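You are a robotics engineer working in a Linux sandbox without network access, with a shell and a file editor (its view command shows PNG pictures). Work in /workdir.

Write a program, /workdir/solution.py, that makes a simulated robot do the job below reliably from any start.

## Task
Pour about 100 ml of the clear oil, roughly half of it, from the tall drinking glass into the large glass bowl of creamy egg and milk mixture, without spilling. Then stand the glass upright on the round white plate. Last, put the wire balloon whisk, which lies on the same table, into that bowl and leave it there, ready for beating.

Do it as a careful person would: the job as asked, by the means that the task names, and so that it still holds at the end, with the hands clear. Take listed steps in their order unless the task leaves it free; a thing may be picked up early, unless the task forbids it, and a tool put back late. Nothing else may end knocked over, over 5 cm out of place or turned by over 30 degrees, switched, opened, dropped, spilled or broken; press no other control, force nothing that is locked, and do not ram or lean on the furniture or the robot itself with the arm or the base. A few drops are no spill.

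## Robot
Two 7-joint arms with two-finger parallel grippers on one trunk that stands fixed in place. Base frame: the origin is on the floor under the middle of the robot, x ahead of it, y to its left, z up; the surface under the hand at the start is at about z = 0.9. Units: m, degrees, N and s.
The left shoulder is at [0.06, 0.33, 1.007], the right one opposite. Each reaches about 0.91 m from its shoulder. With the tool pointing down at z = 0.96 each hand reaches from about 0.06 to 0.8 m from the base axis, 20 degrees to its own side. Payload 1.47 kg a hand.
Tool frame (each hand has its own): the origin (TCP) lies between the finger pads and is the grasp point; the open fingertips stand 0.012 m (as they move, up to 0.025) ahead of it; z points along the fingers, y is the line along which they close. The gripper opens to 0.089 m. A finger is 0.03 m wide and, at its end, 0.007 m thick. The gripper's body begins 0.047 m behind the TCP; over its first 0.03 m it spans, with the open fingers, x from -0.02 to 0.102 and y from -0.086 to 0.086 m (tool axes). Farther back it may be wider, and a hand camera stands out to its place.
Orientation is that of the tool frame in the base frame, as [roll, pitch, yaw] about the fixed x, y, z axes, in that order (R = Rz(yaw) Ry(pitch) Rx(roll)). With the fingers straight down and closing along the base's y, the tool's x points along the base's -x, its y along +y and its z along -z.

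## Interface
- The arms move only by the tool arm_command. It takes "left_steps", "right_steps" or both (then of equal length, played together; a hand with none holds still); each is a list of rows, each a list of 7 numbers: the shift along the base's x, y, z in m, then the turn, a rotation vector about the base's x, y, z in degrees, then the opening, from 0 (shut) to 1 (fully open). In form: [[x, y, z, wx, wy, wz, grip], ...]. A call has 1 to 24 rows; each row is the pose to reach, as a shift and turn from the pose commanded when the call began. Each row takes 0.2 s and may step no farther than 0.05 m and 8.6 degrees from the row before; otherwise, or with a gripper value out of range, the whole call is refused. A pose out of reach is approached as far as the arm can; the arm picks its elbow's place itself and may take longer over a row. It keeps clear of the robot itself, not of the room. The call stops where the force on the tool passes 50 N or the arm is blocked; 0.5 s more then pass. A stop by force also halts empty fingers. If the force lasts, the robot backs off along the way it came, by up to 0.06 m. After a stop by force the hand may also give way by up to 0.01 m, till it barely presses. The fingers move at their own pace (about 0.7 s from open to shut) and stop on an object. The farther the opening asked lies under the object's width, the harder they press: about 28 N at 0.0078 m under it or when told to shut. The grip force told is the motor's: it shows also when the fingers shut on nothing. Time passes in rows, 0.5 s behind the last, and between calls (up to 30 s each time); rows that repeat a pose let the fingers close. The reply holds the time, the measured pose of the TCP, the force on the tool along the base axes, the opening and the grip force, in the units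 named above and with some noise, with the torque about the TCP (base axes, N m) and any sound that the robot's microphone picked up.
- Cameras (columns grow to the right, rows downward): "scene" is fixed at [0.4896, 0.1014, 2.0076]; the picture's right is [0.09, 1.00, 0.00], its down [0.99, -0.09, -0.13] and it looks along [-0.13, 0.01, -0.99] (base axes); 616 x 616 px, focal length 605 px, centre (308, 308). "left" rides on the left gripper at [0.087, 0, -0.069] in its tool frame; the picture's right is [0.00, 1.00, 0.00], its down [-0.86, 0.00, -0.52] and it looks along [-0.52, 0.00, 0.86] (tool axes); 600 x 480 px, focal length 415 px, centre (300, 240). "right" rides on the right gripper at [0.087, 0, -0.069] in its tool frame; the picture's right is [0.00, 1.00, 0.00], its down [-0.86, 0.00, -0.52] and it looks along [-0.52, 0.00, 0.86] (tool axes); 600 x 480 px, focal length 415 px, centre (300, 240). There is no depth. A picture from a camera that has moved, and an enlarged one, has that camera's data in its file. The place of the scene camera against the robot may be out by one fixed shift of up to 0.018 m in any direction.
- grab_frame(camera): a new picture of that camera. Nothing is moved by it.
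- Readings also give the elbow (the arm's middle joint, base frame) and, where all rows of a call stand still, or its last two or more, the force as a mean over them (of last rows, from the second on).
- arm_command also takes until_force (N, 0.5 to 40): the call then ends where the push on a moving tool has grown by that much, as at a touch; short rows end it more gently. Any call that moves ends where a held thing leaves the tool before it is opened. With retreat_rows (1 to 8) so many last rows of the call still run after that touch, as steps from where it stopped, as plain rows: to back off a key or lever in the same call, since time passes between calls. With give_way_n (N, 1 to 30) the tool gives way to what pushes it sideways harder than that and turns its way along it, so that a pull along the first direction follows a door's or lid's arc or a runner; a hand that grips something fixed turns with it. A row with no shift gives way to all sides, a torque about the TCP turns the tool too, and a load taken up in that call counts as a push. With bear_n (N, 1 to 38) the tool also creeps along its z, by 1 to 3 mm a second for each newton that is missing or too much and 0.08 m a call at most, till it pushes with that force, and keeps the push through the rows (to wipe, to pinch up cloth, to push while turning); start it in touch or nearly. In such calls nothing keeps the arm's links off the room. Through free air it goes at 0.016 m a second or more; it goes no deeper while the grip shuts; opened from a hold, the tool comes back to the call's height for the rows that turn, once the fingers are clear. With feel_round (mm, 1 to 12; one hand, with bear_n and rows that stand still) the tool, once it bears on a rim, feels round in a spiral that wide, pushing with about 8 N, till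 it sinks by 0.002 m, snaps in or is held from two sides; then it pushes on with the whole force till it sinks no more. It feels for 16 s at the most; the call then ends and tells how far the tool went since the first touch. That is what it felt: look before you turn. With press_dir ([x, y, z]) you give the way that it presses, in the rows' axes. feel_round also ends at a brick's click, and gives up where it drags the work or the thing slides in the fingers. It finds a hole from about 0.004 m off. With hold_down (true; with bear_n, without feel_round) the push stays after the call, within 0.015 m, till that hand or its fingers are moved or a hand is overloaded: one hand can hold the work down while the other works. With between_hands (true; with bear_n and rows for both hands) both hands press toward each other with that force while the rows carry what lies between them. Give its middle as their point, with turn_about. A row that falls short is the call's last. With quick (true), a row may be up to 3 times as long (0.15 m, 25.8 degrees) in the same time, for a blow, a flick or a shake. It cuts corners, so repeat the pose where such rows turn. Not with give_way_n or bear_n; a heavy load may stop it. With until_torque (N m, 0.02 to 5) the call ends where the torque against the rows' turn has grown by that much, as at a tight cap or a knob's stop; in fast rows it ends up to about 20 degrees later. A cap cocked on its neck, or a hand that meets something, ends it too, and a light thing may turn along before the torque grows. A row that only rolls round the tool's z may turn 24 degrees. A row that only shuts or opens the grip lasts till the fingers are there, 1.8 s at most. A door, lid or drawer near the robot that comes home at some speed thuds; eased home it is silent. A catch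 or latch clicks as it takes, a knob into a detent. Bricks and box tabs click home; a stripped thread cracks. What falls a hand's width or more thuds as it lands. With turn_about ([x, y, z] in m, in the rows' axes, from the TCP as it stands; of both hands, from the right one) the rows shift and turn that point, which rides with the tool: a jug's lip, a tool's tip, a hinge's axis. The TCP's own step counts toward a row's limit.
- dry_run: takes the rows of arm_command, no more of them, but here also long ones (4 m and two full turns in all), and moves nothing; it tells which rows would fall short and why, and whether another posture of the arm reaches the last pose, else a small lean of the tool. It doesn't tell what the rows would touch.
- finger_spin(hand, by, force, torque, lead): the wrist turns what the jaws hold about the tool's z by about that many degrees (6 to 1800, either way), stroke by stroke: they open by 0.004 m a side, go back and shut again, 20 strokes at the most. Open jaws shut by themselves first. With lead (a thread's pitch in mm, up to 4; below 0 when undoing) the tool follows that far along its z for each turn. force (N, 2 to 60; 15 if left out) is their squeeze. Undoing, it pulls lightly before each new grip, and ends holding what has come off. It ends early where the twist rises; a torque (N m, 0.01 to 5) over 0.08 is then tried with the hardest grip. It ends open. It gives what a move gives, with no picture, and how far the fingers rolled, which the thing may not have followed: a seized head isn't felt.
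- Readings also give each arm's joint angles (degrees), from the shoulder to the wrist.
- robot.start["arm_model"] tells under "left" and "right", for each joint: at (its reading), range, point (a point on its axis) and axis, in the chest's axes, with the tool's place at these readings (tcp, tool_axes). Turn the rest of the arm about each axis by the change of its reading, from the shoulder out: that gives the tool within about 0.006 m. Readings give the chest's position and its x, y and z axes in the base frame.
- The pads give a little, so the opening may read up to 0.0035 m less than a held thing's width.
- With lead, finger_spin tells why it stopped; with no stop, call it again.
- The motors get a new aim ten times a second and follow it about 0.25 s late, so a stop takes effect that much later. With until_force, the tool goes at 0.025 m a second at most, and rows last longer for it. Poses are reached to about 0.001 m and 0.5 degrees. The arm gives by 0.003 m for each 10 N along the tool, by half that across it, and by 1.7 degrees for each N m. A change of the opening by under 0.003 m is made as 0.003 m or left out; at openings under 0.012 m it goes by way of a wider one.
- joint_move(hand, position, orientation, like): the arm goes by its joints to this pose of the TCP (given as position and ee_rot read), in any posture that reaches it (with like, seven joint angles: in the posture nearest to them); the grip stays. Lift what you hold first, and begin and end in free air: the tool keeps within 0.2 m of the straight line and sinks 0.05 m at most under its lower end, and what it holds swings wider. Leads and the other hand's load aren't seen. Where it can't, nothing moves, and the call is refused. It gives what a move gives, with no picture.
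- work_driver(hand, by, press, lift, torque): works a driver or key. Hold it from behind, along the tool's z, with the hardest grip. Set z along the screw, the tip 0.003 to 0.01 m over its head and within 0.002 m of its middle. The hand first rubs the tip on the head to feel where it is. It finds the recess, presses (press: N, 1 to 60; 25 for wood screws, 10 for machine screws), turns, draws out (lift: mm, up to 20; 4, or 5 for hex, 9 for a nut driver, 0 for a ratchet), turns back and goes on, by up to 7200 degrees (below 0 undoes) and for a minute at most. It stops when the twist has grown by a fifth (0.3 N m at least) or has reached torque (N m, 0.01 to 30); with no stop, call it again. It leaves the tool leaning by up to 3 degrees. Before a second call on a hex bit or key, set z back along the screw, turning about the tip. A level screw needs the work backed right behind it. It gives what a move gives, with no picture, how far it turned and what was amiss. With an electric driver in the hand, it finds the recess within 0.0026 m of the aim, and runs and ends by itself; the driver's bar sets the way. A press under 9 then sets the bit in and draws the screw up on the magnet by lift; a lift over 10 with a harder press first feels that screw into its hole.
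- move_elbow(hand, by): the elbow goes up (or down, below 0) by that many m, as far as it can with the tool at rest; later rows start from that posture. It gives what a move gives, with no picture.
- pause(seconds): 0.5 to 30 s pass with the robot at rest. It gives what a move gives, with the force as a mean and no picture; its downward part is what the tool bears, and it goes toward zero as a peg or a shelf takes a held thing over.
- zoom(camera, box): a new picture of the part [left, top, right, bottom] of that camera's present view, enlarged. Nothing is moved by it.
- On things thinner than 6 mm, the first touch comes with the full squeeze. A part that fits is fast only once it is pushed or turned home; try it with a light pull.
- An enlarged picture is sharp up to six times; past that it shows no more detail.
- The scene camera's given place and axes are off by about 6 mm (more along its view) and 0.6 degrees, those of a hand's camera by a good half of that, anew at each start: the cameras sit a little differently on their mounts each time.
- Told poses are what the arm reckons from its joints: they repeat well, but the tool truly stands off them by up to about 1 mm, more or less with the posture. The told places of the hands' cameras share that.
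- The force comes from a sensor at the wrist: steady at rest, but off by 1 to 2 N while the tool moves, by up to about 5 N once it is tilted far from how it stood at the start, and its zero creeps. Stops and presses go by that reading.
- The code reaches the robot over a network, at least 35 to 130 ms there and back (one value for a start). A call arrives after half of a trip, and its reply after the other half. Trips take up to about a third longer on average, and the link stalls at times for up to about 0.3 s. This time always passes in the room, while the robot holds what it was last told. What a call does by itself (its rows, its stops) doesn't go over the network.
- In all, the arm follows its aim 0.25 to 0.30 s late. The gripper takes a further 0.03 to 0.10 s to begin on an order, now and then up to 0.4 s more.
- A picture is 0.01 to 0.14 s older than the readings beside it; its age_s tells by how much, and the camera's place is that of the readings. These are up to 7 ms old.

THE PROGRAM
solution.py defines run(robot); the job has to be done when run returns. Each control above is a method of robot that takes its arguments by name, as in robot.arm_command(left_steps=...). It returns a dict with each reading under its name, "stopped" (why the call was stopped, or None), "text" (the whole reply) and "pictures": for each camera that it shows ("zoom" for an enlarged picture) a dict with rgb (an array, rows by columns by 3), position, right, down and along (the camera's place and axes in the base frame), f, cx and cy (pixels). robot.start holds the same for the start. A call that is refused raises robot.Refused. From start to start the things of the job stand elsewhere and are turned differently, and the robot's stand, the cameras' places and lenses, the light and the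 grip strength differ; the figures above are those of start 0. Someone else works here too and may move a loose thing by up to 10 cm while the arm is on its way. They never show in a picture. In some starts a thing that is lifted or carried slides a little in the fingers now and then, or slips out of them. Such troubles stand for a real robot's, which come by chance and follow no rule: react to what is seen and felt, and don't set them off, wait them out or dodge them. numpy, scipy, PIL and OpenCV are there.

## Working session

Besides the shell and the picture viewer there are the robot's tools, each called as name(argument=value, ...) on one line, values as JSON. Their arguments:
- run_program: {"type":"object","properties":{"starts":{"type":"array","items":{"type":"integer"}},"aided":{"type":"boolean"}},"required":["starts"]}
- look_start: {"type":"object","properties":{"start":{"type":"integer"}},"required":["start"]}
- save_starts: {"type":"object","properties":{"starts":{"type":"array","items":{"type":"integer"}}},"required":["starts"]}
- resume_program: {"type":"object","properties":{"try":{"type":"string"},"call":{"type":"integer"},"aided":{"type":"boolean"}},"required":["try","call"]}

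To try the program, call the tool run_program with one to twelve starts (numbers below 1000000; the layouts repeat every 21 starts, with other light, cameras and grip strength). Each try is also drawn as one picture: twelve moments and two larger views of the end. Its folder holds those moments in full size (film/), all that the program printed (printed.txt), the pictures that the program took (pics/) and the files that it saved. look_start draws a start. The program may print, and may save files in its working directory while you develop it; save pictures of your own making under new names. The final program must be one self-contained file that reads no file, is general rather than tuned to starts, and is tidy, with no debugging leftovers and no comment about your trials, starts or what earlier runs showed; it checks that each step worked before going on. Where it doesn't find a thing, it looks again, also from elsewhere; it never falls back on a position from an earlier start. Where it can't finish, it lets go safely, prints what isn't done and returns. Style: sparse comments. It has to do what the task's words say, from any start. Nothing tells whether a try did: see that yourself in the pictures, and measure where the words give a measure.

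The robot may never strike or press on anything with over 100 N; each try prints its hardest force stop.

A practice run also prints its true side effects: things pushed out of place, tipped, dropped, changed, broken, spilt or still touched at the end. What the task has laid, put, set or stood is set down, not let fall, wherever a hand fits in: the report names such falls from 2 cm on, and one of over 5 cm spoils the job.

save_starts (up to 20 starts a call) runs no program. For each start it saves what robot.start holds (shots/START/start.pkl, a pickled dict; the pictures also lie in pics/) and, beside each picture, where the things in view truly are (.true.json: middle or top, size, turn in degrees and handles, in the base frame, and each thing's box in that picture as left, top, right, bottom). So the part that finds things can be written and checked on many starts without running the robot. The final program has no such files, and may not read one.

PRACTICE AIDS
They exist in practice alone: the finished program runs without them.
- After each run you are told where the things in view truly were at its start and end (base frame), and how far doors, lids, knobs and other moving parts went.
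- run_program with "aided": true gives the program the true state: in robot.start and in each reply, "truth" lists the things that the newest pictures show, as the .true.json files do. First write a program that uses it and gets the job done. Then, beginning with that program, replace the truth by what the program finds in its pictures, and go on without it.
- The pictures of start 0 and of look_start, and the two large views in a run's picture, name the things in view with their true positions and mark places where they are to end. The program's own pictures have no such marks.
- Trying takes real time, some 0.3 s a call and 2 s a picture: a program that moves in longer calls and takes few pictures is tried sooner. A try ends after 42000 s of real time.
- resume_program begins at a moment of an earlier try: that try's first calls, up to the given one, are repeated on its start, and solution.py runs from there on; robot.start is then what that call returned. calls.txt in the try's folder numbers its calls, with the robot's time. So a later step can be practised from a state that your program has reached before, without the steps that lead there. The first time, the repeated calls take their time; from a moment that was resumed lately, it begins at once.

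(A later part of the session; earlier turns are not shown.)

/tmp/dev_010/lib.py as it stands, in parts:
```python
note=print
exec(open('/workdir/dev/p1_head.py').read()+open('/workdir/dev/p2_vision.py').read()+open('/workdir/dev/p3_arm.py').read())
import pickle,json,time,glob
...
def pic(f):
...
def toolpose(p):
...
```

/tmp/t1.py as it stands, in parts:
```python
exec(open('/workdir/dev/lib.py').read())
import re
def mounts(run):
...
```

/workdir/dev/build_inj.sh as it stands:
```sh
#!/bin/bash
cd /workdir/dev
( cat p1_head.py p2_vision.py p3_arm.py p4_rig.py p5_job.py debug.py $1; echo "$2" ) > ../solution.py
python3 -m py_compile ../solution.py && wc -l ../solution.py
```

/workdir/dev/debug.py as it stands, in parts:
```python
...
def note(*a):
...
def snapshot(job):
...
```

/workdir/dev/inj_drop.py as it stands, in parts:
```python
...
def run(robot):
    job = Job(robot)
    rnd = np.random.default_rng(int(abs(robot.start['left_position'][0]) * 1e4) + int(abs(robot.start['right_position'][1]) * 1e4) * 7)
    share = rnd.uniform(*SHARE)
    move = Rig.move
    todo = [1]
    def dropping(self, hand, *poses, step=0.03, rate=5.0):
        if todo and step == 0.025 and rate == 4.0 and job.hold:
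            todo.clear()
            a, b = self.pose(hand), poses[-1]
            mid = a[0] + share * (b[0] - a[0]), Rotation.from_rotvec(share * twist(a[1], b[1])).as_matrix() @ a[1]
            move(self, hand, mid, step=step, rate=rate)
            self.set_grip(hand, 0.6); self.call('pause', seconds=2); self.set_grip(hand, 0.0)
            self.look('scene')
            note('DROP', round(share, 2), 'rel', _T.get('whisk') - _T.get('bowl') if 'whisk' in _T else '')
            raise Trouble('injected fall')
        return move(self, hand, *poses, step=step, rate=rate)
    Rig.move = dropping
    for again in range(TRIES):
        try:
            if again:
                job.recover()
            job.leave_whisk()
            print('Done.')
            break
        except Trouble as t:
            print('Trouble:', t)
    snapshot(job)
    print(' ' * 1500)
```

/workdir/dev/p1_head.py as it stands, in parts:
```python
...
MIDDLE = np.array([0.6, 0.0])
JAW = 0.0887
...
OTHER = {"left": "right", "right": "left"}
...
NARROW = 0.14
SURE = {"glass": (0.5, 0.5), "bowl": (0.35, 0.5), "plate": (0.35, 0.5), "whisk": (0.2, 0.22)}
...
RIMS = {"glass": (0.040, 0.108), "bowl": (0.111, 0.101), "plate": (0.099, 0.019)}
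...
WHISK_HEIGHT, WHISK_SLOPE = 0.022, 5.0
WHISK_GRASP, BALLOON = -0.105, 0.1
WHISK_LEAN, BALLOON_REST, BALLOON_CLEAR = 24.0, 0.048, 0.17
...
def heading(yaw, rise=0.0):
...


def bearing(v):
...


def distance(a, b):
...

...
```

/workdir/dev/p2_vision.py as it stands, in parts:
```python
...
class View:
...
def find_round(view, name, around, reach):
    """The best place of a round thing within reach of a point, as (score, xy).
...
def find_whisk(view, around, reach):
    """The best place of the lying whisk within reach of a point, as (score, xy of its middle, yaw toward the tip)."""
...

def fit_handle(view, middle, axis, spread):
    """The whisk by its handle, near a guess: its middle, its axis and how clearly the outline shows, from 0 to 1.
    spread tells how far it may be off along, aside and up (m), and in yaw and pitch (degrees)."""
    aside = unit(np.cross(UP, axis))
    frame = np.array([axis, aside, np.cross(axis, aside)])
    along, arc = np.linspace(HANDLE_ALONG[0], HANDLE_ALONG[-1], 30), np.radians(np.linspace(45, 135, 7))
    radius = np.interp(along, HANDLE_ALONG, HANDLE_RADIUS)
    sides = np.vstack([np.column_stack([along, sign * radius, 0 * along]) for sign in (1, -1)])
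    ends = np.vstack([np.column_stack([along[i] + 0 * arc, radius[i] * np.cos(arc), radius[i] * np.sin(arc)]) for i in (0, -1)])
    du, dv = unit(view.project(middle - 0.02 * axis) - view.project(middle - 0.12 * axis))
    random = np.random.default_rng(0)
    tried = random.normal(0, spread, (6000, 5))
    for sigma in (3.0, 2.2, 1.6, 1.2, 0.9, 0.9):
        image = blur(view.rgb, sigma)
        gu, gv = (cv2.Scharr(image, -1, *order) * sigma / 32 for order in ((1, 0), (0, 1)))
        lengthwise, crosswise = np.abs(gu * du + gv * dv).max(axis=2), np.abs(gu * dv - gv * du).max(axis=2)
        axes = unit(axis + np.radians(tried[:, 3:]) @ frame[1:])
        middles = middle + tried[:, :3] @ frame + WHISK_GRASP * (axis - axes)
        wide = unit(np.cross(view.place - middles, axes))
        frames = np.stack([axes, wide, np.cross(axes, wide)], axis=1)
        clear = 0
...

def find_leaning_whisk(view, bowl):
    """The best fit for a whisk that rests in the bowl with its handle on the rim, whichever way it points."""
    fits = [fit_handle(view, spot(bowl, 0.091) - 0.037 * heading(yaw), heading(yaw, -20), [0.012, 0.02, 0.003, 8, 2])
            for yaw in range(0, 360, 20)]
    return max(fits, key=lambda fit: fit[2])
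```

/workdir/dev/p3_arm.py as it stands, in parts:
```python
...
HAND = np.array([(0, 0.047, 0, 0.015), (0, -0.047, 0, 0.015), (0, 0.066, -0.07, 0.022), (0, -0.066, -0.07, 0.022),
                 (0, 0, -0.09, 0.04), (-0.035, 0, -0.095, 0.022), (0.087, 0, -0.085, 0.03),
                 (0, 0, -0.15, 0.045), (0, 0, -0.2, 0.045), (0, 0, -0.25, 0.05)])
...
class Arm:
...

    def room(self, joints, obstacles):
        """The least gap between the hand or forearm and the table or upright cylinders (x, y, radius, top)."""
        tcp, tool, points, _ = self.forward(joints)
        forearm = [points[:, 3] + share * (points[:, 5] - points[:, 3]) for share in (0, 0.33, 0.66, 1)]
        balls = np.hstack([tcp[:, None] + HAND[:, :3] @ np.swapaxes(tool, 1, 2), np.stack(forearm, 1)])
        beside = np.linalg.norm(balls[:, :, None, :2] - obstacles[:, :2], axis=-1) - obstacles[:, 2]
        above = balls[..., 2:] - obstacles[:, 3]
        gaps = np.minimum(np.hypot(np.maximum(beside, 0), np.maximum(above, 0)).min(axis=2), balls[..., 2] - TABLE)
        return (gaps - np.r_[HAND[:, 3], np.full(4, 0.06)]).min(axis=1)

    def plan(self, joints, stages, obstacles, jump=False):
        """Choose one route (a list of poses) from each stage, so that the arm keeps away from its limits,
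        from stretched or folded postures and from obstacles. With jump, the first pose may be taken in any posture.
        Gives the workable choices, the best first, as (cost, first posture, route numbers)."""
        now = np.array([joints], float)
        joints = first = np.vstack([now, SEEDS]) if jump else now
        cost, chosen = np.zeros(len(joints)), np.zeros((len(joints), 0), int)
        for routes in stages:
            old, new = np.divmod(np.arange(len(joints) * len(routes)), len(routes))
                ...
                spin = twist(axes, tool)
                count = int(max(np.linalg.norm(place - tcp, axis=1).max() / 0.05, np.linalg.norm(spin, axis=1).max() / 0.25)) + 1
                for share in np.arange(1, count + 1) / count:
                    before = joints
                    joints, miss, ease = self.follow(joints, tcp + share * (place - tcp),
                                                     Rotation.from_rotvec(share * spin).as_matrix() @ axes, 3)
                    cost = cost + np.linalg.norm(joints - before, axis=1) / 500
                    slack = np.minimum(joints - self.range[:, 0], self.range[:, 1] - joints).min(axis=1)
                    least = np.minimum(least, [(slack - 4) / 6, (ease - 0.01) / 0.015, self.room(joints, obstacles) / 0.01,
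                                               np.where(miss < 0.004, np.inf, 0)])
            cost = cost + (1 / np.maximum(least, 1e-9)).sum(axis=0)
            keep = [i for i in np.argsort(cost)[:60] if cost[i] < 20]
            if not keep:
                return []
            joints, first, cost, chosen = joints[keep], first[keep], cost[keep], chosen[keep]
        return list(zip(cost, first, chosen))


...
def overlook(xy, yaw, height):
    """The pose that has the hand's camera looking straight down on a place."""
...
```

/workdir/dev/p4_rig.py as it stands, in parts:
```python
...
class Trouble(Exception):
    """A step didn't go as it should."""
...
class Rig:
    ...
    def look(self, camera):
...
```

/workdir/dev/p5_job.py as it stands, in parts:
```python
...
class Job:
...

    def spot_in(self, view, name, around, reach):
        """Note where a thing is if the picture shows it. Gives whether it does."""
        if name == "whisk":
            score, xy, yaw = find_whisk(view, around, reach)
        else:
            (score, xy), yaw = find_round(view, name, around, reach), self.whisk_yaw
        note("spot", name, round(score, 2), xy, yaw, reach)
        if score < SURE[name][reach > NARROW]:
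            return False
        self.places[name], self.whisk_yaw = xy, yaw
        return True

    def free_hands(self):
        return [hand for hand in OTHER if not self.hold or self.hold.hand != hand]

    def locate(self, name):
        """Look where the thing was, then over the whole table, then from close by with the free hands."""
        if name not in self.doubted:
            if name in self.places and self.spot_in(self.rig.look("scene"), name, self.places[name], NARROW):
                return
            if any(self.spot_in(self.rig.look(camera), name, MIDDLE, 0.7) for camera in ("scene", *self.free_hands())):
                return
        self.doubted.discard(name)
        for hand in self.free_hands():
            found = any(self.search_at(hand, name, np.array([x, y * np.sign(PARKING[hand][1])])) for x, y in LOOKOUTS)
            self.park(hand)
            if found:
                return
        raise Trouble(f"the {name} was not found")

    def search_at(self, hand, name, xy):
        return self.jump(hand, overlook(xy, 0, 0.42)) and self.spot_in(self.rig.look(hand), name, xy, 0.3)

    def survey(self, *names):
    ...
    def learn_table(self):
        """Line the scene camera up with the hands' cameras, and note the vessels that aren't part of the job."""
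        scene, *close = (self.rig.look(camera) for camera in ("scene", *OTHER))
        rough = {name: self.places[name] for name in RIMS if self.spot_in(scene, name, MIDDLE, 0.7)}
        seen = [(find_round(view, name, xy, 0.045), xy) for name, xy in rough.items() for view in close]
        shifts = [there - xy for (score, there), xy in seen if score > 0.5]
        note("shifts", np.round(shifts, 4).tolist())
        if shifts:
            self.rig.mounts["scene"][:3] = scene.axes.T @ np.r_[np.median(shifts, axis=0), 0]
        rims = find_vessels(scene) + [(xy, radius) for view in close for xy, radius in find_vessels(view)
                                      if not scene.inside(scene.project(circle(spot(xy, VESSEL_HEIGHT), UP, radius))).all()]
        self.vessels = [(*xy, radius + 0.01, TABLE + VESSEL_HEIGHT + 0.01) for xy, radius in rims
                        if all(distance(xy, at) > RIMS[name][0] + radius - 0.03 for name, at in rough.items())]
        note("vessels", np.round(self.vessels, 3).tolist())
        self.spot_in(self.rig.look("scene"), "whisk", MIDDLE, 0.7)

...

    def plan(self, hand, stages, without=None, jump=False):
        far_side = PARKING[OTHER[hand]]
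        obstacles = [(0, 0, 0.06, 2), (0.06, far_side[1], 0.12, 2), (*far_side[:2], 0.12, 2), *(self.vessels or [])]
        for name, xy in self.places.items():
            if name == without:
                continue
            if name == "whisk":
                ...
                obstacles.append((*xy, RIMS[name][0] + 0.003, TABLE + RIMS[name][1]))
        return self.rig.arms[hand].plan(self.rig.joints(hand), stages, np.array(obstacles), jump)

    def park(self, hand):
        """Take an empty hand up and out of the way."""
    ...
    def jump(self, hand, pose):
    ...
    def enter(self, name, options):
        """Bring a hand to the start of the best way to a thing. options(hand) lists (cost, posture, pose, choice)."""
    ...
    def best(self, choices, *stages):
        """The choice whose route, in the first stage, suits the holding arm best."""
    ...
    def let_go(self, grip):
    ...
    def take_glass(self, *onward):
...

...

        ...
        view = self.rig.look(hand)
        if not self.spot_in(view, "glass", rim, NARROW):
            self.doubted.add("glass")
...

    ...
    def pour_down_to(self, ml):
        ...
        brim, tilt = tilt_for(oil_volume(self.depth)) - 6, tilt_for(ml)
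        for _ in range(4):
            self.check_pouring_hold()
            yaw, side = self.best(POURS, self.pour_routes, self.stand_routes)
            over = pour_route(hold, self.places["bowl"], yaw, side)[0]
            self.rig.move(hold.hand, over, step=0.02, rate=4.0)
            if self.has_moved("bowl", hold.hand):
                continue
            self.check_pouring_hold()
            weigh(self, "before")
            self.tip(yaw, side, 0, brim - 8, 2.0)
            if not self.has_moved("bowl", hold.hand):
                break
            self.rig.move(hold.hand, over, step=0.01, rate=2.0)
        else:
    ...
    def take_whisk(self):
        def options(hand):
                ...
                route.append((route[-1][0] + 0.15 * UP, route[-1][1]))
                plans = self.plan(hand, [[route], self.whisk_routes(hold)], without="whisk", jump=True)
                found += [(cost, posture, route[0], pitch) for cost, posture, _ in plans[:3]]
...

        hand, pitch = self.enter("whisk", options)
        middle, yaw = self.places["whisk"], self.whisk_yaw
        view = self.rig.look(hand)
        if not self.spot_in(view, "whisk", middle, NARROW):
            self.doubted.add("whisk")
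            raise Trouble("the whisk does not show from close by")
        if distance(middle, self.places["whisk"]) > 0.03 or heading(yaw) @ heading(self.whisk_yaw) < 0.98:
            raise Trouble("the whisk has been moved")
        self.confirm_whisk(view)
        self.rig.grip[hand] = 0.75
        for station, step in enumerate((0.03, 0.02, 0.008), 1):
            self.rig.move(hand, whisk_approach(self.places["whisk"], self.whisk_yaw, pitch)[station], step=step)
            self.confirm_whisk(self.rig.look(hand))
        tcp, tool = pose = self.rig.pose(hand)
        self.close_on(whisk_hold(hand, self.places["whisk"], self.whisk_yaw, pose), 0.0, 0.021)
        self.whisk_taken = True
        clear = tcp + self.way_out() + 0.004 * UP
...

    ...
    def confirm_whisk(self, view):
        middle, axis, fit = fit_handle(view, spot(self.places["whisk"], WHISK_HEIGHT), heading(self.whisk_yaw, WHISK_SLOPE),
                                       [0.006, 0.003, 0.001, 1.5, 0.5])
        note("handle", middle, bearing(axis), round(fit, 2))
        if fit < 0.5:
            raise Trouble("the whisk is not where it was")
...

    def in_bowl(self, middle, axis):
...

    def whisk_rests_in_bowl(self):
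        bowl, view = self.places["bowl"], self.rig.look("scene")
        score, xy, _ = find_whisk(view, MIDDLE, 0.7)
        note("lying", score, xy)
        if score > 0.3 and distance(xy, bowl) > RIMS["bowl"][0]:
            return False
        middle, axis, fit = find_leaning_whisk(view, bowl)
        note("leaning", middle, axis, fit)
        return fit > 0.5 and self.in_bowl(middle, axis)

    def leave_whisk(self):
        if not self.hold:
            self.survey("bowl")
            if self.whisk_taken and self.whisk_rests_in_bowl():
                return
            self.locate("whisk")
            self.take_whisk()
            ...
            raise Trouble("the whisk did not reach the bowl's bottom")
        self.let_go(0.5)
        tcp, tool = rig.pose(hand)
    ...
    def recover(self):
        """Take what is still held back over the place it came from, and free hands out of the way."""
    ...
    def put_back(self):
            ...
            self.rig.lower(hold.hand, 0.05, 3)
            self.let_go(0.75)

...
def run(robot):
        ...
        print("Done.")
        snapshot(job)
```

```bash
cd /workdir; cat > /tmp/t2.py <<'E'
exec(open('/tmp/t1.py').read().split("if __name__")[0])
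cases=[]
for run in sorted(glob.glob('/workdir/runs/01[1-4]_start*')):
    m=mounts(run); T=[]
    for l in open(run+'/printed.txt'):
        k=re.search(r"TRUE whisk \[(.*?)\] \{'yaw': (.*?),",l)
        if k:
            c=np.array(k[1].split(),float)
            if abs(c[2]-.922)<.002: T.append((c,float(k[2])))
    for f in sorted(glob.glob(run+'/pics/*_left.png')):
        p=pic(f); tcp,R=toolpose(p)
        hit=[(c,y) for c,y in T if tcp[2]<1.2 and (distance(tcp,c-0.105*heading(y))<0.03 or (distance(tcp,c-0.04*heading(y))<0.03 and tcp[2]>1.15))]
        z=tcp[2]
        if len(hit)==1 and min(abs(z-np.array([1.16,1.06,.98,.93])))<0.004: cases.append((f,m['left'],*hit[0],round(z,2)))
print(len(cases)); pickle.dump(cases,open('/tmp/wh.pkl','wb'))
E
python3 /tmp/t2.py
cat > /tmp/t4.py <<'E'
import sys
src=open('/workdir/dev/lib.py').read()
exec(src)
code=open('/workdir/dev/p2_vision.py').read(); code=code[code.index('def fit_handle'):code.index('def find_leaning')]
exec(code.replace('def fit_handle(view, middle, axis, spread)','def fh(view, middle, axis, spread, sig)').replace('(3.0, 2.2, 1.6, 1.2, 0.9, 0.9)','sig'))
cases=pickle.load(open('/tmp/wh.pkl','rb'))[int(sys.argv[1])::2]
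rnd=np.random.default_rng(1); out=[]
for f,m,c,y,z in cases:
    v=View(pic(f),m); a=heading(y); s=heading(y+90)
    g=c+a*rnd.normal(0,.004)+s*rnd.normal(0,.002); g[2]=.922; ax=heading(y+rnd.normal(0,1),5); row=[z]
    for sig in ((3.0,2.2,1.6,1.2,.9,.9),(1.2,1.2,.9,.9,.9)):
        mi,axx,fit=fh(v,g,ax,[0.006,0.003,0.001,1.5,0.5],sig); e=mi-.105*axx-(c-.105*heading(y,5))
        row+=[e@a,e@s,fit]
    row+=[fh(v,g+0.05*s*rnd.choice([-1,1]),ax,[0.006,0.003,0.001,1.5,0.5],(1.2,1.2,.9,.9,.9))[2]]
    out.append(row)
pickle.dump(out,open(f'/tmp/o{sys.argv[1]}.pkl','wb'))
E
(python3 /tmp/t4.py 0 & python3 /tmp/t4.py 1; wait); python3 - <<'E'
import pickle,numpy as np
np.set_printoptions(precision=4,suppress=True,linewidth=170)
o=np.array(pickle.load(open('/tmp/o0.pkl','rb'))+pickle.load(open('/tmp/o1.pkl','rb')))
for z in (1.16,1.06,.98,.93):
    k=o[abs(o[:,0]-z)<.01]; print(z,len(k))
    for n,i in (('coarse',1),('fine',4)): print('  ',n,'along',np.abs(k[:,i]).max().round(4),'side',np.sort(np.abs(k[:,i+1]))[-3:],'fit',np.sort(k[:,i+2])[:3])
    print('   absent',np.sort(k[:,7])[-3:])
E
```

```text
162
1.16 42
   coarse along 0.0141 side [0.0041 0.0045 0.0065] fit [0.5151 0.525  0.5368]
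   fine along 0.0142 side [0.0037 0.0037 0.0046] fit [0.5518 0.5733 0.5848]
   absent [0.2651 0.2682 0.283 ]
1.06 42
   coarse along 0.0028 side [0.0012 0.0016 0.0023] fit [0.5678 0.5853 0.5967]
   fine along 0.0021 side [0.0011 0.0015 0.0025] fit [0.5771 0.5966 0.5989]
   absent [0.2867 0.313  0.328 ]
0.98 39
   coarse along 0.0082 side [0.0016 0.0021 0.0052] fit [0.5464 0.5497 0.5695]
   fine along 0.0025 side [0.0012 0.0016 0.0021] fit [0.5448 0.577  0.5847]
   absent [0.3045 0.3096 0.319 ]
0.93 39
   coarse along 0.002 side [0.001  0.002  0.0026] fit [0.5528 0.5578 0.5661]
   fine along 0.0019 side [0.001  0.002  0.0026] fit [0.5525 0.5637 0.5705]
   absent [0.2914 0.2966 0.3035]
```

```bash
cd /workdir/dev; python3 - <<'E'
def edit(p,*pairs):
    s=open(p).read()
    for old,new in pairs:
        assert s.count(old)==1,(p,old,s.count(old))
        s=s.replace(old,new)
    open(p,'w').write(s)
open('/workdir/dev/ed.py','w').write('''def edit(p,*pairs):
    p='/workdir/dev/'+p; s=open(p).read()
    for old,new in pairs:
        assert s.count(old)==1,(p,old,s.count(old))
        s=s.replace(old,new)
    open(p,'w').write(s)
def between(p,a,b):
    s=open('/workdir/dev/'+p).read(); i=s.index(a); return s[i:s.index(b,i)]
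''')
exec(open('/workdir/dev/ed.py').read())
edit('p2_vision.py',('def fit_handle(view, middle, axis, spread):','def fit_handle(view, middle, axis, spread, blurs=(3.0, 2.2, 1.6)):'),
 ('for sigma in (3.0, 2.2, 1.6, 1.2, 0.9, 0.9):','for sigma in (*blurs, 1.2, 0.9, 0.9):'))
edit('p1_head.py',('WHISK_GRASP, BALLOON = -0.105, 0.1','WHISK_GRASP, BALLOON, WHISK_GRIP = -0.105, 0.1, 0.55'))
edit('p3_arm.py',('def room(self, joints, obstacles):','def room(self, joints, obstacles, grip):'),
 ('''        balls = np.hstack([tcp[:, None] + HAND[:, :3] @ np.swapaxes(tool, 1, 2), np.stack(forearm, 1)])
''','''        hand = HAND[:, :3] - np.sign(HAND[:, :3]) * [0, (1 - grip) * JAW / 2, 0]
        balls = np.hstack([tcp[:, None] + hand @ np.swapaxes(tool, 1, 2), np.stack(forearm, 1)])
'''),
 ('def plan(self, joints, stages, obstacles, jump=False):','def plan(self, joints, stages, obstacles, jump, grip):'),
 ('''                    least = np.minimum(least, [(slack - 4) / 6, (ease - 0.01) / 0.015, self.room(joints, obstacles) / 0.01,
                                               np.where(miss < 0.004, np.inf, 0)])
''','''                    least = np.minimum(least, [(slack - 4) / 6, (ease - 0.01) / 0.015, np.where(miss < 0.004, np.inf, 0),
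                                               self.room(joints, obstacles, grip) / 0.01])
'''))
edit('p5_job.py',
 ('def plan(self, hand, stages, without=None, jump=False):','def plan(self, hand, stages, without=None, jump=False, grip=1.0):'),
 ('stages, np.array(obstacles), jump)','stages, np.array(obstacles), jump, grip)'),
 (between('p5_job.py','    def spot_in(','    def free_hands'),'''    def spot_in(self, views, name, around, reach):
        """Note where a thing is, by the picture that shows it best. Gives whether any does."""
        found = (find_whisk(view, around, reach) if name == "whisk" else (*find_round(view, name, around, reach), self.whisk_yaw)
                 for view in views)
        score, xy, yaw = max(found, key=lambda seen: seen[0])
        note("spot", name, round(score, 2), xy, yaw, reach)
        if score < SURE[name][reach > NARROW]:
            return False
        self.places[name], self.whisk_yaw = xy, yaw
        return True

'''),
 ('''self.spot_in(self.rig.look("scene"), name, self.places[name], NARROW):''','''self.spot_in([self.rig.look("scene")], name, self.places[name], NARROW):'''),
 ('''            if any(self.spot_in(self.rig.look(camera), name, MIDDLE, 0.7) for camera in ("scene", *self.free_hands())):
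''','''            if self.spot_in([self.rig.look(camera) for camera in ("scene", *self.free_hands())], name, MIDDLE, 0.7):
'''),
 ('self.spot_in(self.rig.look(hand), name, xy, 0.3)','self.spot_in([self.rig.look(hand)], name, xy, 0.3)'),
 ('self.spot_in(scene, name, MIDDLE, 0.7)','self.spot_in([scene], name, MIDDLE, 0.7)'),
 ('self.spot_in(self.rig.look("scene"), "whisk", MIDDLE, 0.7)','self.spot_in([self.rig.look("scene")], "whisk", MIDDLE, 0.7)'),
 ('self.spot_in(view, "glass", rim, NARROW)','self.spot_in([view], "glass", rim, NARROW)'),
 ('without="whisk", jump=True)','without="whisk", jump=True, grip=WHISK_GRIP)'),
 (between('p5_job.py','        hand, pitch = self.enter("whisk", options)','        for station, step in enumerate((0.03'),
'''        hand, pitch = self.enter("whisk", options)
        for _ in range(3):
            middle, yaw = self.places["whisk"], self.whisk_yaw
            view = self.rig.look(hand)
            if not self.spot_in([view], "whisk", middle, NARROW):
                self.doubted.add("whisk")
                raise Trouble("the whisk does not show from close by")
            if distance(middle, self.places["whisk"]) < 0.02 and heading(yaw) @ heading(self.whisk_yaw) > 0.99:
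                break
            hand, pitch = self.enter("whisk", options)
            self.park(OTHER[hand])
        else:
            raise Trouble("the whisk keeps moving")
        self.confirm_whisk(view)
        self.rig.grip[hand] = WHISK_GRIP
'''),
 ('''[0.006, 0.003, 0.001, 1.5, 0.5])
        note("handle", middle, bearing(axis), round(fit, 2))
        if fit < 0.5:''','''[0.006, 0.003, 0.001, 1.5, 0.5], blurs=(1.2, 1.2))
        note("handle", middle, bearing(axis), round(fit, 2))
        if fit < 0.45:'''),
 ('self.let_go(0.75)','self.let_go(WHISK_GRIP)'),
 ('self.let_go(0.5)','self.let_go(WHISK_GRIP)'),
 (between('p5_job.py','    def whisk_rests_in_bowl','    def leave_whisk'),'''    def whisk_rests_in_bowl(self):
        """Unless the whisk plainly lies on the table, look into the bowl from close by."""
        bowl = self.places["bowl"]
        score, xy, _ = find_whisk(self.rig.look("scene"), MIDDLE, 0.7)
        note("lying", score, xy)
        if score > 0.3 and distance(xy, bowl) > RIMS["bowl"][0]:
            return False
        for hand in OTHER:
            if self.jump(hand, overlook(bowl - [0.04, 0], 0, 0.42)):
                middle, axis, fit = find_leaning_whisk(self.rig.look(hand), bowl)
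                note("leaning", middle, axis, fit)
                self.park(hand)
                return fit > 0.58 and self.in_bowl(middle, axis)
        return False

'''))
E
sed -n '/def enter/,/raise Trouble/p' p5_job.py
```

```text
    def enter(self, name, options):
        """Bring a hand to the start of the best way to a thing. options(hand) lists (cost, posture, pose, choice)."""
        for hand in ("left", "right") if self.places[name][1] > 0.1 else ("right", "left"):
            for cost, posture, pose, choice in sorted(options(hand), key=lambda option: option[0]):
                if self.rig.try_jump(hand, pose, posture):
                    note("enter", name, hand, cost, choice)
                    return hand, choice
        raise Trouble(f"no safe way to the {name} was found")
```

```bash
cd /workdir/dev; python3 - <<'E'
exec(open('ed.py').read())
edit('p5_job.py',(between('p5_job.py','        hand, pitch = self.enter("whisk", options)','        self.confirm_whisk(view)'),
'''        for _ in range(4):
            hand, pitch = self.enter("whisk", options)
            middle, yaw = self.places["whisk"], self.whisk_yaw
            view = self.rig.look(hand)
            if not self.spot_in([view], "whisk", middle, NARROW):
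                self.doubted.add("whisk")
                raise Trouble("the whisk does not show from close by")
            if distance(middle, self.places["whisk"]) < 0.02 and heading(yaw) @ heading(self.whisk_yaw) > 0.99:
                break
            self.park(hand)
        else:
            raise Trouble("the whisk keeps moving")
'''))
edit('inj_drop.py',("    snapshot(job)\n","""    job.recover(); job.survey('bowl'); print('RESTS?', job.whisk_rests_in_bowl())
"""),("            raise Trouble('injected fall')\n","""            job.hold = None; job.recover(); job.locate('bowl')
            job.jump(hand, overlook(job.places['bowl'] - [0.04, 0], 0, 0.42)); note('ABSENT', find_leaning_whisk(self.look(hand), job.places['bowl']))
            raise Trouble('injected fall')
"""),("    print(' ' * 1500)","    print(' ' * 1400 + '.')"))
E
./build_inj.sh inj_drop.py "SHARE=(0.3,0.8); TRIES=5"
```

```text
1326 ../solution.py
```

run_program(starts=[0,5,6,7,12,13,14,15,16,19], aided=true)

```text
start 0: the program ran to its end; ended at 135 s after 66 calls; force stops 0; side effects: none; picture: runs/015_start0/film.png
truly, at the start (base frame, m): drinking glass middle [0.55, -0.07, 0.954], turned -90.0 degrees; large glass mixing bowl middle [0.6, 0.15, 0.952], turned -90.0 degrees; side plate middle [0.43, -0.21, 0.91], turned -90.0 degrees; balloon whisk middle [0.451, 0.43, 0.922], turned 0.0 degrees
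truly, at the end (base frame, m): drinking glass middle [0.55, -0.07, 0.954], turned -90.0 degrees; large glass mixing bowl middle [0.6, 0.15, 0.952], turned -90.0 degrees; side plate middle [0.43, -0.21, 0.91], turned -90.0 degrees; balloon whisk middle [0.565, 0.163, 0.991], turned -32.0 degrees
 [0.565 0.163 0.991] {'yaw': -32.0, 'tilt': 20}
  [110.9] at left [0.4926 0.2066 1.1365] [18.7, 9.5, -1.3, 75.6, -2.8, 108.7, -13.2] miss [-0.0001  0.0001  0.0002] [ 0.0175 -0.3569 -0.0482]
  [110.9] rests [0.5581 0.1688 0.9798] 0.68
  [112.1] park left [(np.float64(0.74), array([0])), (np.float64(0.83), array([2])), (np.float64(1.19), array([1]))]
  [115.2] parked left [0.2999 0.3301 1.2805] [10.8, -82.8, -11.4, 144.7, 5.6, 54.7, -18.3]
  [117.0] balloon [ 0.0416 -0.027   0.0459] -19.779589263818988
Done.
  [117.0] spot bowl 0.82 [0.5955 0.147 ] -10.6230222849817 0.14
  [117.0] lying 0.4946472644805908 [0.5603 0.1698]
  [125.6] jump left [30.8, -15.8, -2.3, 102.9, -16.3, 66.0, 31.4] [ 33. -16.  -4. 103. -17.  66.  32.]
  [125.6] leaning [0.5656 0.1645 0.9888] [ 0.8043 -0.4856 -0.3425] 0.7392221959501046
  [125.6] park left [(np.float64(0.67), array([0])), (np.float64(1.0), array([2])), (np.float64(1.17), array([1]))]
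  [134.9] parked left [0.2998 0.3307 1.2799] [33.7, -88.2, -14.2, 144.2, -21.3, 57.7, 4.1]
  [134.9] balloon [ 0.0506 -0.0311  0.0546] -20.02812020998144
RESTS? True
                                                                                                                                                                                                                                                                                                                                                                                                                                                                                                                                                                                                                                                                                                                                                                                                                                                                                                                                                                                                                                                                                                                                                                                                                                                                                                                                                                                                                                                        .

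start 5: the program ran to its end; ended at 130 s after 48 calls; force stops 0; side effects: whisk was dropped, not set down; balloon whisk was let fall 12 cm into its place; picture: runs/015_start5/film.png
truly, at the start (base frame, m): drinking glass middle [0.6, -0.07, 0.954], turned -90.0 degrees; large glass mixing bowl middle [0.65, 0.15, 0.952], turned -90.0 degrees; side plate middle [0.48, -0.21, 0.91], turned -90.0 degrees; balloon whisk middle [0.501, 0.43, 0.922], turned 0.0 degrees
truly, at the end (base frame, m): drinking glass middle [0.6, -0.07, 0.954], turned -90.0 degrees; large glass mixing bowl middle [0.65, 0.15, 0.952], turned -90.0 degrees; side plate middle [0.48, -0.21, 0.91], turned -90.0 degrees; balloon whisk middle [0.483, 0.06, 0.922], turned -95.0 degrees
([2])), (np.float64(1.22), array([1]))]
  [76.0] parked left [0.3005 0.3285 1.2801] [28.5, -86.5, -13.7, 144.5, -15.3, 56.0, -0.3]
  [76.0] spot bowl 0.85 [0.6495 0.147 ] -0.18362960207045906 0.14
  [76.0] lying 0.5762747526168823 [0.4855 0.0555]
  [76.0] spot whisk 0.06 [0.3606 0.4417] 81.5 0.14
  [76.0] spot whisk 0.58 [0.4855 0.0555] 265.5 0.7
Trouble: no safe way to the whisk was found
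  [76.0] spot bowl 0.85 [0.6495 0.147 ] 265.5 0.14
  [76.0] lying 0.5812122225761414 [0.4855 0.0555]
  [76.0] spot whisk 0.57 [0.4846 0.0561] 265.5 0.14
Trouble: no safe way to the whisk was found
  [76.0] spot bowl 0.85 [0.6495 0.147 ] 265.5 0.14
  [76.0] lying 0.5806130766868591 [0.4855 0.0555]
  [76.0] spot whisk 0.57 [0.4851 0.0595] 265.5 0.14
Trouble: no safe way to the whisk was found
  [76.0] spot bowl 0.85 [0.6495 0.147 ] 265.5 0.14
  [76.0] lying 0.5814336538314819 [0.4855 0.0555]
  [76.0] spot whisk 0.58 [0.4857 0.055 ] 265.5 0.14
Trouble: no safe way to the whisk was found
  [76.0] spot bowl 0.85 [0.6495 0.147 ] 265.5 0.14
  [76.0] lying 0.5766618251800537 [0.4855 0.0555]
RESTS? False
                                                                                                                                                                                                                                                                                                                                                                                                                                                                                                                                                                                                                                                                                                                                                                                                                                                                                                                                                                                                                                                                                                                                                                                                                                                                                                                                                                                                                                                        .

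start 6: the program ran to its end; ended at 130 s after 66 calls; force stops 0; side effects: none; picture: runs/015_start6/film.png
truly, at the start (base frame, m): drinking glass middle [0.5, -0.02, 0.954], turned -90.0 degrees; large glass mixing bowl middle [0.55, 0.2, 0.952], turned -90.0 degrees; side plate middle [0.38, -0.16, 0.91], turned -90.0 degrees; balloon whisk middle [0.401, 0.48, 0.922], turned 0.0 degrees
truly, at the end (base frame, m): drinking glass middle [0.5, -0.02, 0.954], turned -90.0 degrees; large glass mixing bowl middle [0.55, 0.2, 0.952], turned -90.0 degrees; side plate middle [0.38, -0.16, 0.91], turned -90.0 degrees; balloon whisk middle [0.514, 0.208, 0.991], turned -16.0 degrees
[0.514 0.208 0.991] {'yaw': -16.0, 'tilt': 79}
  [106.9] at left [0.4338 0.2268 1.1354] [45.7, -3.7, -28.8, 91.0, -1.5, 106.6, 1.9] miss [ 0.0001 -0.0003 -0.0001] [-0.1042 -0.3862  0.    ]
  [106.9] rests [0.5054 0.2126 0.9792] 0.67
  [108.1] park left [(np.float64(0.76), array([0])), (np.float64(0.84), array([2])), (np.float64(1.19), array([1]))]
  [111.2] parked left [0.2998 0.3305 1.2802] [37.6, -89.0, -14.3, 143.9, -25.4, 59.1, 7.4]
  [113.0] balloon [ 0.0453 -0.0085  0.0444] -20.353462833749017
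Done.
  [113.0] spot bowl 0.82 [0.5505 0.195 ] -10.3562873430926 0.14
  [113.0] lying 0.4744431674480438 [0.5001 0.2133]
  [121.3] jump left [34.1, -27.6, -6.8, 112.5, -18.2, 67.6, 30.2] [ 36. -28.  -8. 112. -19.  68.  31.]
  [121.3] leaning [0.5134 0.2084 0.9859] [ 0.9022 -0.2506 -0.3512] 0.6650425317032599
  [121.3] park left [(np.float64(0.64), array([0])), (np.float64(0.99), array([2])), (np.float64(1.12), array([1]))]
  [129.9] parked left [0.2989 0.3299 1.2801] [36.1, -88.7, -14.2, 144.0, -23.7, 58.6, 5.9]
  [129.9] balloon [ 0.0531 -0.0117  0.0508] -20.56097187200661
RESTS? True
                                                                                                                                                                                                                                                                                                                                                                                                                                                                                                                                                                                                                                                                                                                                                                                                                                                                                                                                                                                                                                                                                                                                                                                                                                                                                                                                                                                                                                                        .

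start 7: the program ran to its end; ended at 166 s after 82 calls; force stops 0; side effects: none; picture: runs/015_start7/film.png
truly, at the start (base frame, m): drinking glass middle [0.7, -0.17, 0.954], turned -90.0 degrees; large glass mixing bowl middle [0.75, 0.05, 0.952], turned -90.0 degrees; side plate middle [0.58, -0.31, 0.91], turned -90.0 degrees; balloon whisk middle [0.601, 0.33, 0.922], turned 0.0 degrees
truly, at the end (base frame, m): drinking glass middle [0.7, -0.17, 0.954], turned -90.0 degrees; large glass mixing bowl middle [0.75, 0.05, 0.952], turned -90.0 degrees; side plate middle [0.58, -0.31, 0.91], turned -90.0 degrees; balloon whisk middle [0.715, 0.063, 0.991], turned -29.0 degrees
 -0.0175  0.0503] -23.801145154525177
  [140.4]       TRUE whisk [0.715 0.063 0.991] {'yaw': -29.0, 'tilt': 33}
  [142.3] at left [0.6086 0.1241 1.138 ] [-14.7, 22.0, 48.1, 69.8, -16.4, 85.6, 0.2] miss [-0.0003 -0.     -0.0002] [-0.0494 -0.0869 -0.    ]
  [142.3] rests [0.7137 0.0648 0.9869] 0.77
  [143.7] park left [(np.float64(0.9), array([0])), (np.float64(1.27), array([1]))]
  [146.7] parked left [0.2989 0.3304 1.2804] [-24.7, -76.7, -6.1, 141.8, 40.9, 68.8, -47.4]
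  [148.4] balloon [ 0.0505 -0.0265  0.054 ] -19.225985611245207
Done.
  [148.4] spot bowl 0.83 [0.7455 0.045 ] -6.327916339080161 0.14
  [148.4] lying 0.5761264562606812 [0.696  0.0809]
  [156.8] jump left [29.6, 24.9, 1.0, 52.9, -15.8, 75.4, 30.7] [ 29.  25.   1.  53. -16.  75.  31.]
  [156.8] leaning [0.716  0.0645 0.9952] [ 0.8325 -0.4552 -0.3157] 0.7556849843318856
  [156.8] park left [(np.float64(0.88), array([0])), (np.float64(1.03), array([2]))]
  [166.4] parked left [0.2995 0.3312 1.2797] [28.0, -87.0, -14.1, 144.7, -14.8, 55.8, -1.6]
  [166.4] balloon [ 0.0537 -0.026   0.0636] -18.40027428184409
RESTS? True
                                                                                                                                                                                                                                                                                                                                                                                                                                                                                                                                                                                                                                                                                                                                                                                                                                                                                                                                                                                                                                                                                                                                                                                                                                                                                                                                                                                                                                                        .

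start 12: the program ran to its end; ended at 159 s after 69 calls; force stops 0; side effects: none; picture: runs/015_start12/film.png
truly, at the start (base frame, m): drinking glass middle [0.55, -0.22, 0.954], turned -90.0 degrees; large glass mixing bowl middle [0.6, 0.0, 0.952], turned -90.0 degrees; side plate middle [0.43, -0.36, 0.91], turned -90.0 degrees; balloon whisk middle [0.451, 0.28, 0.922], turned 0.0 degrees
truly, at the end (base frame, m): drinking glass middle [0.55, -0.22, 0.954], turned -90.0 degrees; large glass mixing bowl middle [0.6, 0.0, 0.952], turned -90.0 degrees; side plate middle [0.43, -0.36, 0.91], turned -90.0 degrees; balloon whisk middle [0.581, 0.032, 0.991], turned -56.0 degrees
]       TRUE whisk [0.581 0.032 0.991] {'yaw': -56.0, 'tilt': 150}
  [135.3] at left [0.5139 0.1453 1.1355] [13.9, -7.0, 3.1, 101.0, 11.6, 74.3, -45.0] miss [0.     0.0008 0.0001] [0. 0. 0.]
  [135.3] rests [0.5794 0.0306 0.9885] 0.74
  [136.6] park left [(np.float64(0.6), array([0])), (np.float64(0.7), array([2])), (np.float64(1.24), array([1]))]
  [139.7] parked left [0.2998 0.3306 1.2798] [-3.1, -79.9, -9.2, 143.9, 21.6, 58.2, -31.4]
  [141.5] balloon [ 0.0327 -0.0474  0.0571] -18.305249456554574
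Done.
  [141.5] spot bowl 0.83 [ 0.6    -0.0015] -92.05194913637897 0.14
  [141.5] lying 0.5270273685455322 [0.5725 0.0441]
  [149.3] jump left [28.9, 2.7, 15.6, 82.3, -22.9, 73.3, 46.5] [ 32.   2.  12.  83. -23.  73.  47.]
  [149.3] leaning [0.5797 0.031  0.9919] [ 0.5107 -0.7936 -0.3307] 0.713896895104851
  [149.3] park left [(np.float64(0.77), array([0])), (np.float64(0.95), array([2])), (np.float64(1.28), array([1]))]
  [158.6] parked left [0.3001 0.33   1.2788] [34.3, -88.3, -14.3, 144.4, -21.9, 57.8, 4.5]
  [158.6] balloon [ 0.0308 -0.0469  0.0588] -19.309170056529076
RESTS? True
                                                                                                                                                                                                                                                                                                                                                                                                                                                                                                                                                                                                                                                                                                                                                                                                                                                                                                                                                                                                                                                                                                                                                                                                                                                                                                                                                                                                                                                        .

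start 13: the program ran to its end; ended at 134 s after 66 calls; force stops 0; side effects: none; picture: runs/015_start13/film.png
truly, at the start (base frame, m): drinking glass middle [0.55, -0.07, 0.954], turned -90.0 degrees; large glass mixing bowl middle [0.6, 0.15, 0.952], turned -90.0 degrees; side plate middle [0.43, -0.21, 0.91], turned -90.0 degrees; balloon whisk middle [0.451, 0.43, 0.922], turned 0.0 degrees
truly, at the end (base frame, m): drinking glass middle [0.55, -0.07, 0.954], turned -90.0 degrees; large glass mixing bowl middle [0.6, 0.15, 0.952], turned -90.0 degrees; side plate middle [0.43, -0.21, 0.91], turned -90.0 degrees; balloon whisk middle [0.565, 0.169, 0.99], turned -31.0 degrees
truly, parts that move: kitchen scale tare button slides from 0 (shut) to 2 (open) mm: -0 at the start, -0 to -0 on the way, -0 at the end
.0]       TRUE whisk [0.565 0.169 0.99 ] {'yaw': -31.0, 'tilt': 32}
  [108.8] at left [0.4959 0.2069 1.1366] [19.0, 10.2, -1.7, 74.8, -3.0, 108.8, -13.5] miss [0.0002 0.0001 0.0005] [0. 0. 0.]
  [108.8] rests [0.5599 0.1726 0.9824] 0.68
  [110.2] park left [(np.float64(0.75), array([0])), (np.float64(0.83), array([2])), (np.float64(1.2), array([1]))]
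  [113.2] parked left [0.3004 0.3292 1.2789] [10.8, -82.8, -11.4, 145.0, 5.7, 54.6, -17.9]
  [115.0] balloon [ 0.0414 -0.0212  0.0481] -20.04823365092473
Done.
  [115.0] spot bowl 0.8 [0.5955 0.15  ] -11.526261233861124 0.14
  [115.0] lying 0.3979512155056 [0.5614 0.1706]
  [124.6] jump left [30.9, -16.4, -2.8, 103.5, -16.3, 65.8, 31.3] [ 33. -16.  -4. 103. -17.  66.  32.]
  [124.6] leaning [0.5672 0.1677 0.9894] [ 0.8137 -0.472  -0.3392] 0.721487434725573
  [124.6] park left [(np.float64(0.67), array([0])), (np.float64(1.01), array([2])), (np.float64(1.17), array([1]))]
  [134.2] parked left [0.301  0.3294 1.2805] [33.1, -87.5, -14.2, 144.0, -20.4, 57.4, 3.3]
  [134.2] balloon [ 0.053  -0.0295  0.0555] -19.825121238281525
RESTS? True
                                                                                                                                                                                                                                                                                                                                                                                                                                                                                                                                                                                                                                                                                                                                                                                                                                                                                                                                                                                                                                                                                                                                                                                                                                                                                                                                                                                                                                                        .

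start 14: the program ran to its end; ended at 166 s after 72 calls; force stops 0; side effects: none; picture: runs/015_start14/film.png
truly, at the start (base frame, m): drinking glass middle [0.6, -0.17, 0.954], turned -90.0 degrees; large glass mixing bowl middle [0.65, 0.05, 0.952], turned -90.0 degrees; side plate middle [0.48, -0.31, 0.91], turned -90.0 degrees; balloon whisk middle [0.501, 0.33, 0.922], turned 0.0 degrees
truly, at the end (base frame, m): drinking glass middle [0.6, -0.17, 0.954], turned -90.0 degrees; large glass mixing bowl middle [0.65, 0.05, 0.952], turned -90.0 degrees; side plate middle [0.48, -0.31, 0.91], turned -90.0 degrees; balloon whisk middle [0.62, 0.073, 0.991], turned -31.0 degrees
4]       TRUE whisk [0.62  0.073 0.991] {'yaw': -31.0, 'tilt': 98}
  [143.4] at left [0.5334 0.1223 1.1399] [21.6, 18.2, 3.3, 63.7, -1.6, 104.7, -5.6] miss [-0.0004 -0.0008 -0.0002] [0. 0. 0.]
  [143.4] rests [0.6138 0.0799 0.9778] 0.71
  [144.7] park left [(np.float64(0.82), array([0])), (np.float64(0.9), array([2])), (np.float64(1.29), array([1]))]
  [147.8] parked left [0.3004 0.3299 1.2799] [11.8, -82.6, -11.7, 144.4, 4.6, 55.1, -17.5]
  [149.6] balloon [ 0.0455 -0.0227  0.0435] -20.06795749376026
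Done.
  [149.6] spot bowl 0.79 [0.6495 0.0555] -14.531435226154414 0.14
  [149.6] lying 0.5065362453460693 [0.622  0.1016]
  [157.8] jump left [28.5, 2.7, 6.4, 83.0, -18.7, 69.0, 37.6] [ 29.   3.   5.  83. -19.  69.  38.]
  [157.8] leaning [0.6197 0.0736 0.9951] [ 0.8121 -0.4868 -0.3217] 0.7223376894719957
  [157.8] park left [(np.float64(0.75), array([0])), (np.float64(0.96), array([2])), (np.float64(1.3), array([1]))]
  [166.4] parked left [0.2999 0.3302 1.2793] [31.7, -87.6, -14.3, 144.3, -18.8, 57.1, 1.9]
  [166.4] balloon [ 0.0514 -0.0306  0.063 ] -18.763476202541415
RESTS? True
                                                                                                                                                                                                                                                                                                                                                                                                                                                                                                                                                                                                                                                                                                                                                                                                                                                                                                                                                                                                                                                                                                                                                                                                                                                                                                                                                                                                                                                        .

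start 15: the program ran to its end; ended at 142 s after 66 calls; force stops 0; side effects: none; picture: runs/015_start15/film.png
truly, at the start (base frame, m): drinking glass middle [0.6, -0.07, 0.954], turned -90.0 degrees; large glass mixing bowl middle [0.65, 0.15, 0.952], turned -90.0 degrees; side plate middle [0.48, -0.21, 0.91], turned -90.0 degrees; balloon whisk middle [0.501, 0.43, 0.922], turned 0.0 degrees
truly, at the end (base frame, m): drinking glass middle [0.6, -0.07, 0.954], turned -90.0 degrees; large glass mixing bowl middle [0.65, 0.15, 0.952], turned -90.0 degrees; side plate middle [0.48, -0.21, 0.91], turned -90.0 degrees; balloon whisk middle [0.614, 0.157, 0.991], turned -16.0 degrees
      TRUE whisk [0.614 0.157 0.991] {'yaw': -16.0, 'tilt': 19}
  [115.9] at left [0.5242 0.1801 1.139 ] [16.7, 11.8, 1.2, 72.6, 0.1, 103.2, 3.2] miss [-0.0001 -0.0002  0.0004] [0. 0. 0.]
  [115.9] rests [0.6045 0.1599 0.9765] 0.73
  [117.4] park left [(np.float64(0.76), array([0])), (np.float64(0.87), array([2])), (np.float64(1.19), array([1]))]
  [120.5] parked left [0.2991 0.3291 1.2801] [12.7, -83.3, -11.6, 144.8, 3.3, 54.7, -15.7]
  [122.4] balloon [ 0.044  -0.0118  0.043 ] -19.613957480029615
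Done.
  [122.4] spot bowl 0.82 [0.6495 0.147 ] -4.081517985356768 0.14
  [122.4] lying 0.4544556140899658 [0.6082 0.1519]
  [131.9] jump left [25.7, -6.8, -1.2, 94.2, -13.7, 64.5, 27.4] [ 27.  -7.  -2.  94. -14.  65.  28.]
  [131.9] leaning [0.613  0.1549 0.9929] [ 0.9037 -0.2783 -0.3254] 0.7104650763672472
  [131.9] park left [(np.float64(0.69), array([0])), (np.float64(0.99), array([2])), (np.float64(1.22), array([1]))]
  [141.6] parked left [0.3012 0.3285 1.2795] [28.0, -86.5, -13.7, 144.7, -14.7, 55.6, -1.3]
  [141.6] balloon [ 0.0538 -0.0199  0.0604] -18.986877017758683
RESTS? True
                                                                                                                                                                                                                                                                                                                                                                                                                                                                                                                                                                                                                                                                                                                                                                                                                                                                                                                                                                                                                                                                                                                                                                                                                                                                                                                                                                                                                                                        .

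start 16: the program ran to its end; ended at 132 s after 66 calls; force stops 0; side effects: none; picture: runs/015_start16/film.png
truly, at the start (base frame, m): drinking glass middle [0.55, -0.07, 0.954], turned -90.0 degrees; large glass mixing bowl middle [0.6, 0.15, 0.952], turned -90.0 degrees; side plate middle [0.43, -0.21, 0.91], turned -90.0 degrees; balloon whisk middle [0.451, 0.43, 0.922], turned 0.0 degrees
truly, at the end (base frame, m): drinking glass middle [0.55, -0.07, 0.954], turned -90.0 degrees; large glass mixing bowl middle [0.6, 0.15, 0.952], turned -90.0 degrees; side plate middle [0.43, -0.21, 0.91], turned -90.0 degrees; balloon whisk middle [0.565, 0.161, 0.991], turned -18.0 degrees
      TRUE whisk [0.565 0.161 0.991] {'yaw': -18.0, 'tilt': 19}
  [108.1] at left [0.4841 0.1862 1.1355] [17.1, 9.5, 1.0, 75.7, 1.1, 109.0, 3.4] miss [ 0.0002  0.0001 -0.0006] [0. 0. 0.]
  [108.1] rests [0.5533 0.1669 0.9798] 0.68
  [109.4] park left [(np.float64(0.75), array([0])), (np.float64(0.85), array([2])), (np.float64(1.16), array([1]))]
  [112.4] parked left [0.3005 0.3301 1.2796] [13.0, -83.2, -11.8, 144.8, 2.8, 54.5, -15.9]
  [114.2] balloon [ 0.0449 -0.0142  0.0455] -20.05525621923006
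Done.
  [114.2] spot bowl 0.79 [0.5985 0.1545] -8.771038870309772 0.14
  [114.2] lying 0.45722371339797974 [0.5493 0.1989]
  [122.9] jump left [31.2, -16.0, -3.6, 103.0, -16.1, 65.8, 30.7] [ 33. -16.  -5. 103. -17.  66.  31.]
  [122.9] leaning [0.5661 0.1622 0.9876] [ 0.8994 -0.2777 -0.3377] 0.6627078731993782
  [122.9] park left [(np.float64(0.67), array([0])), (np.float64(1.01), array([2])), (np.float64(1.17), array([1]))]
  [131.8] parked left [0.2995 0.3307 1.2791] [32.8, -88.1, -14.1, 144.4, -20.4, 57.4, 3.1]
  [131.8] balloon [ 0.0576 -0.02    0.0539] -19.735783329238128
RESTS? True
                                                                                                                                                                                                                                                                                                                                                                                                                                                                                                                                                                                                                                                                                                                                                                                                                                                                                                                                                                                                                                                                                                                                                                                                                                                                                                                                                                                                                                                        .

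start 19: the program ran to its end; ended at 137 s after 66 calls; force stops 0; side effects: none; picture: runs/015_start19/film.png
truly, at the start (base frame, m): drinking glass middle [0.6, -0.07, 0.954], turned -90.0 degrees; large glass mixing bowl middle [0.65, 0.15, 0.952], turned -90.0 degrees; side plate middle [0.48, -0.21, 0.91], turned -90.0 degrees; balloon whisk middle [0.501, 0.43, 0.922], turned 0.0 degrees
truly, at the end (base frame, m): drinking glass middle [0.6, -0.07, 0.954], turned -90.0 degrees; large glass mixing bowl middle [0.65, 0.15, 0.952], turned -90.0 degrees; side plate middle [0.48, -0.21, 0.91], turned -90.0 degrees; balloon whisk middle [0.608, 0.158, 0.988], turned -16.0 degrees
      TRUE whisk [0.608 0.158 0.988] {'yaw': -16.0, 'tilt': 47}
  [112.5] at left [0.5289 0.1788 1.1352] [15.1, 12.0, 3.0, 73.1, -0.1, 101.8, 3.1] miss [-0.     -0.0003 -0.0004] [0. 0. 0.]
  [112.5] rests [0.6034 0.1605 0.9841] 0.65
  [113.9] park left [(np.float64(0.76), array([0])), (np.float64(0.87), array([2])), (np.float64(1.19), array([1]))]
  [117.0] parked left [0.2999 0.3296 1.2811] [11.2, -82.7, -11.4, 144.6, 5.3, 54.7, -17.6]
  [119.0] balloon [ 0.0403 -0.0106  0.0512] -19.191056994503562
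Done.
  [119.0] spot bowl 0.82 [0.654  0.1455] 29.142185338701353 0.14
  [119.0] lying 0.46090394258499146 [0.5905 0.167 ]
  [127.6] jump left [25.5, -5.8, -0.9, 93.2, -13.9, 64.5, 27.7] [ 27.  -6.  -2.  93. -14.  65.  27.]
  [127.6] leaning [0.6117 0.1583 0.9941] [ 0.9062 -0.2542 -0.3378] 0.696733853499236
  [127.6] park left [(np.float64(0.69), array([0])), (np.float64(0.99), array([2])), (np.float64(1.22), array([1]))]
  [136.8] parked left [0.2997 0.3304 1.2799] [28.9, -86.8, -13.9, 144.3, -15.8, 56.5, -0.6]
  [136.8] balloon [ 0.0483 -0.0126  0.0603] -19.74490249954239
RESTS? True
                                                                                                                                                                                                                                                                                                                                                                                                                                                                                                                                                                                                                                                                                                                                                                                                                                                                                                                                                                                                                                                                                                                                                                                                                                                                                                                                                                                                                                                        .
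```

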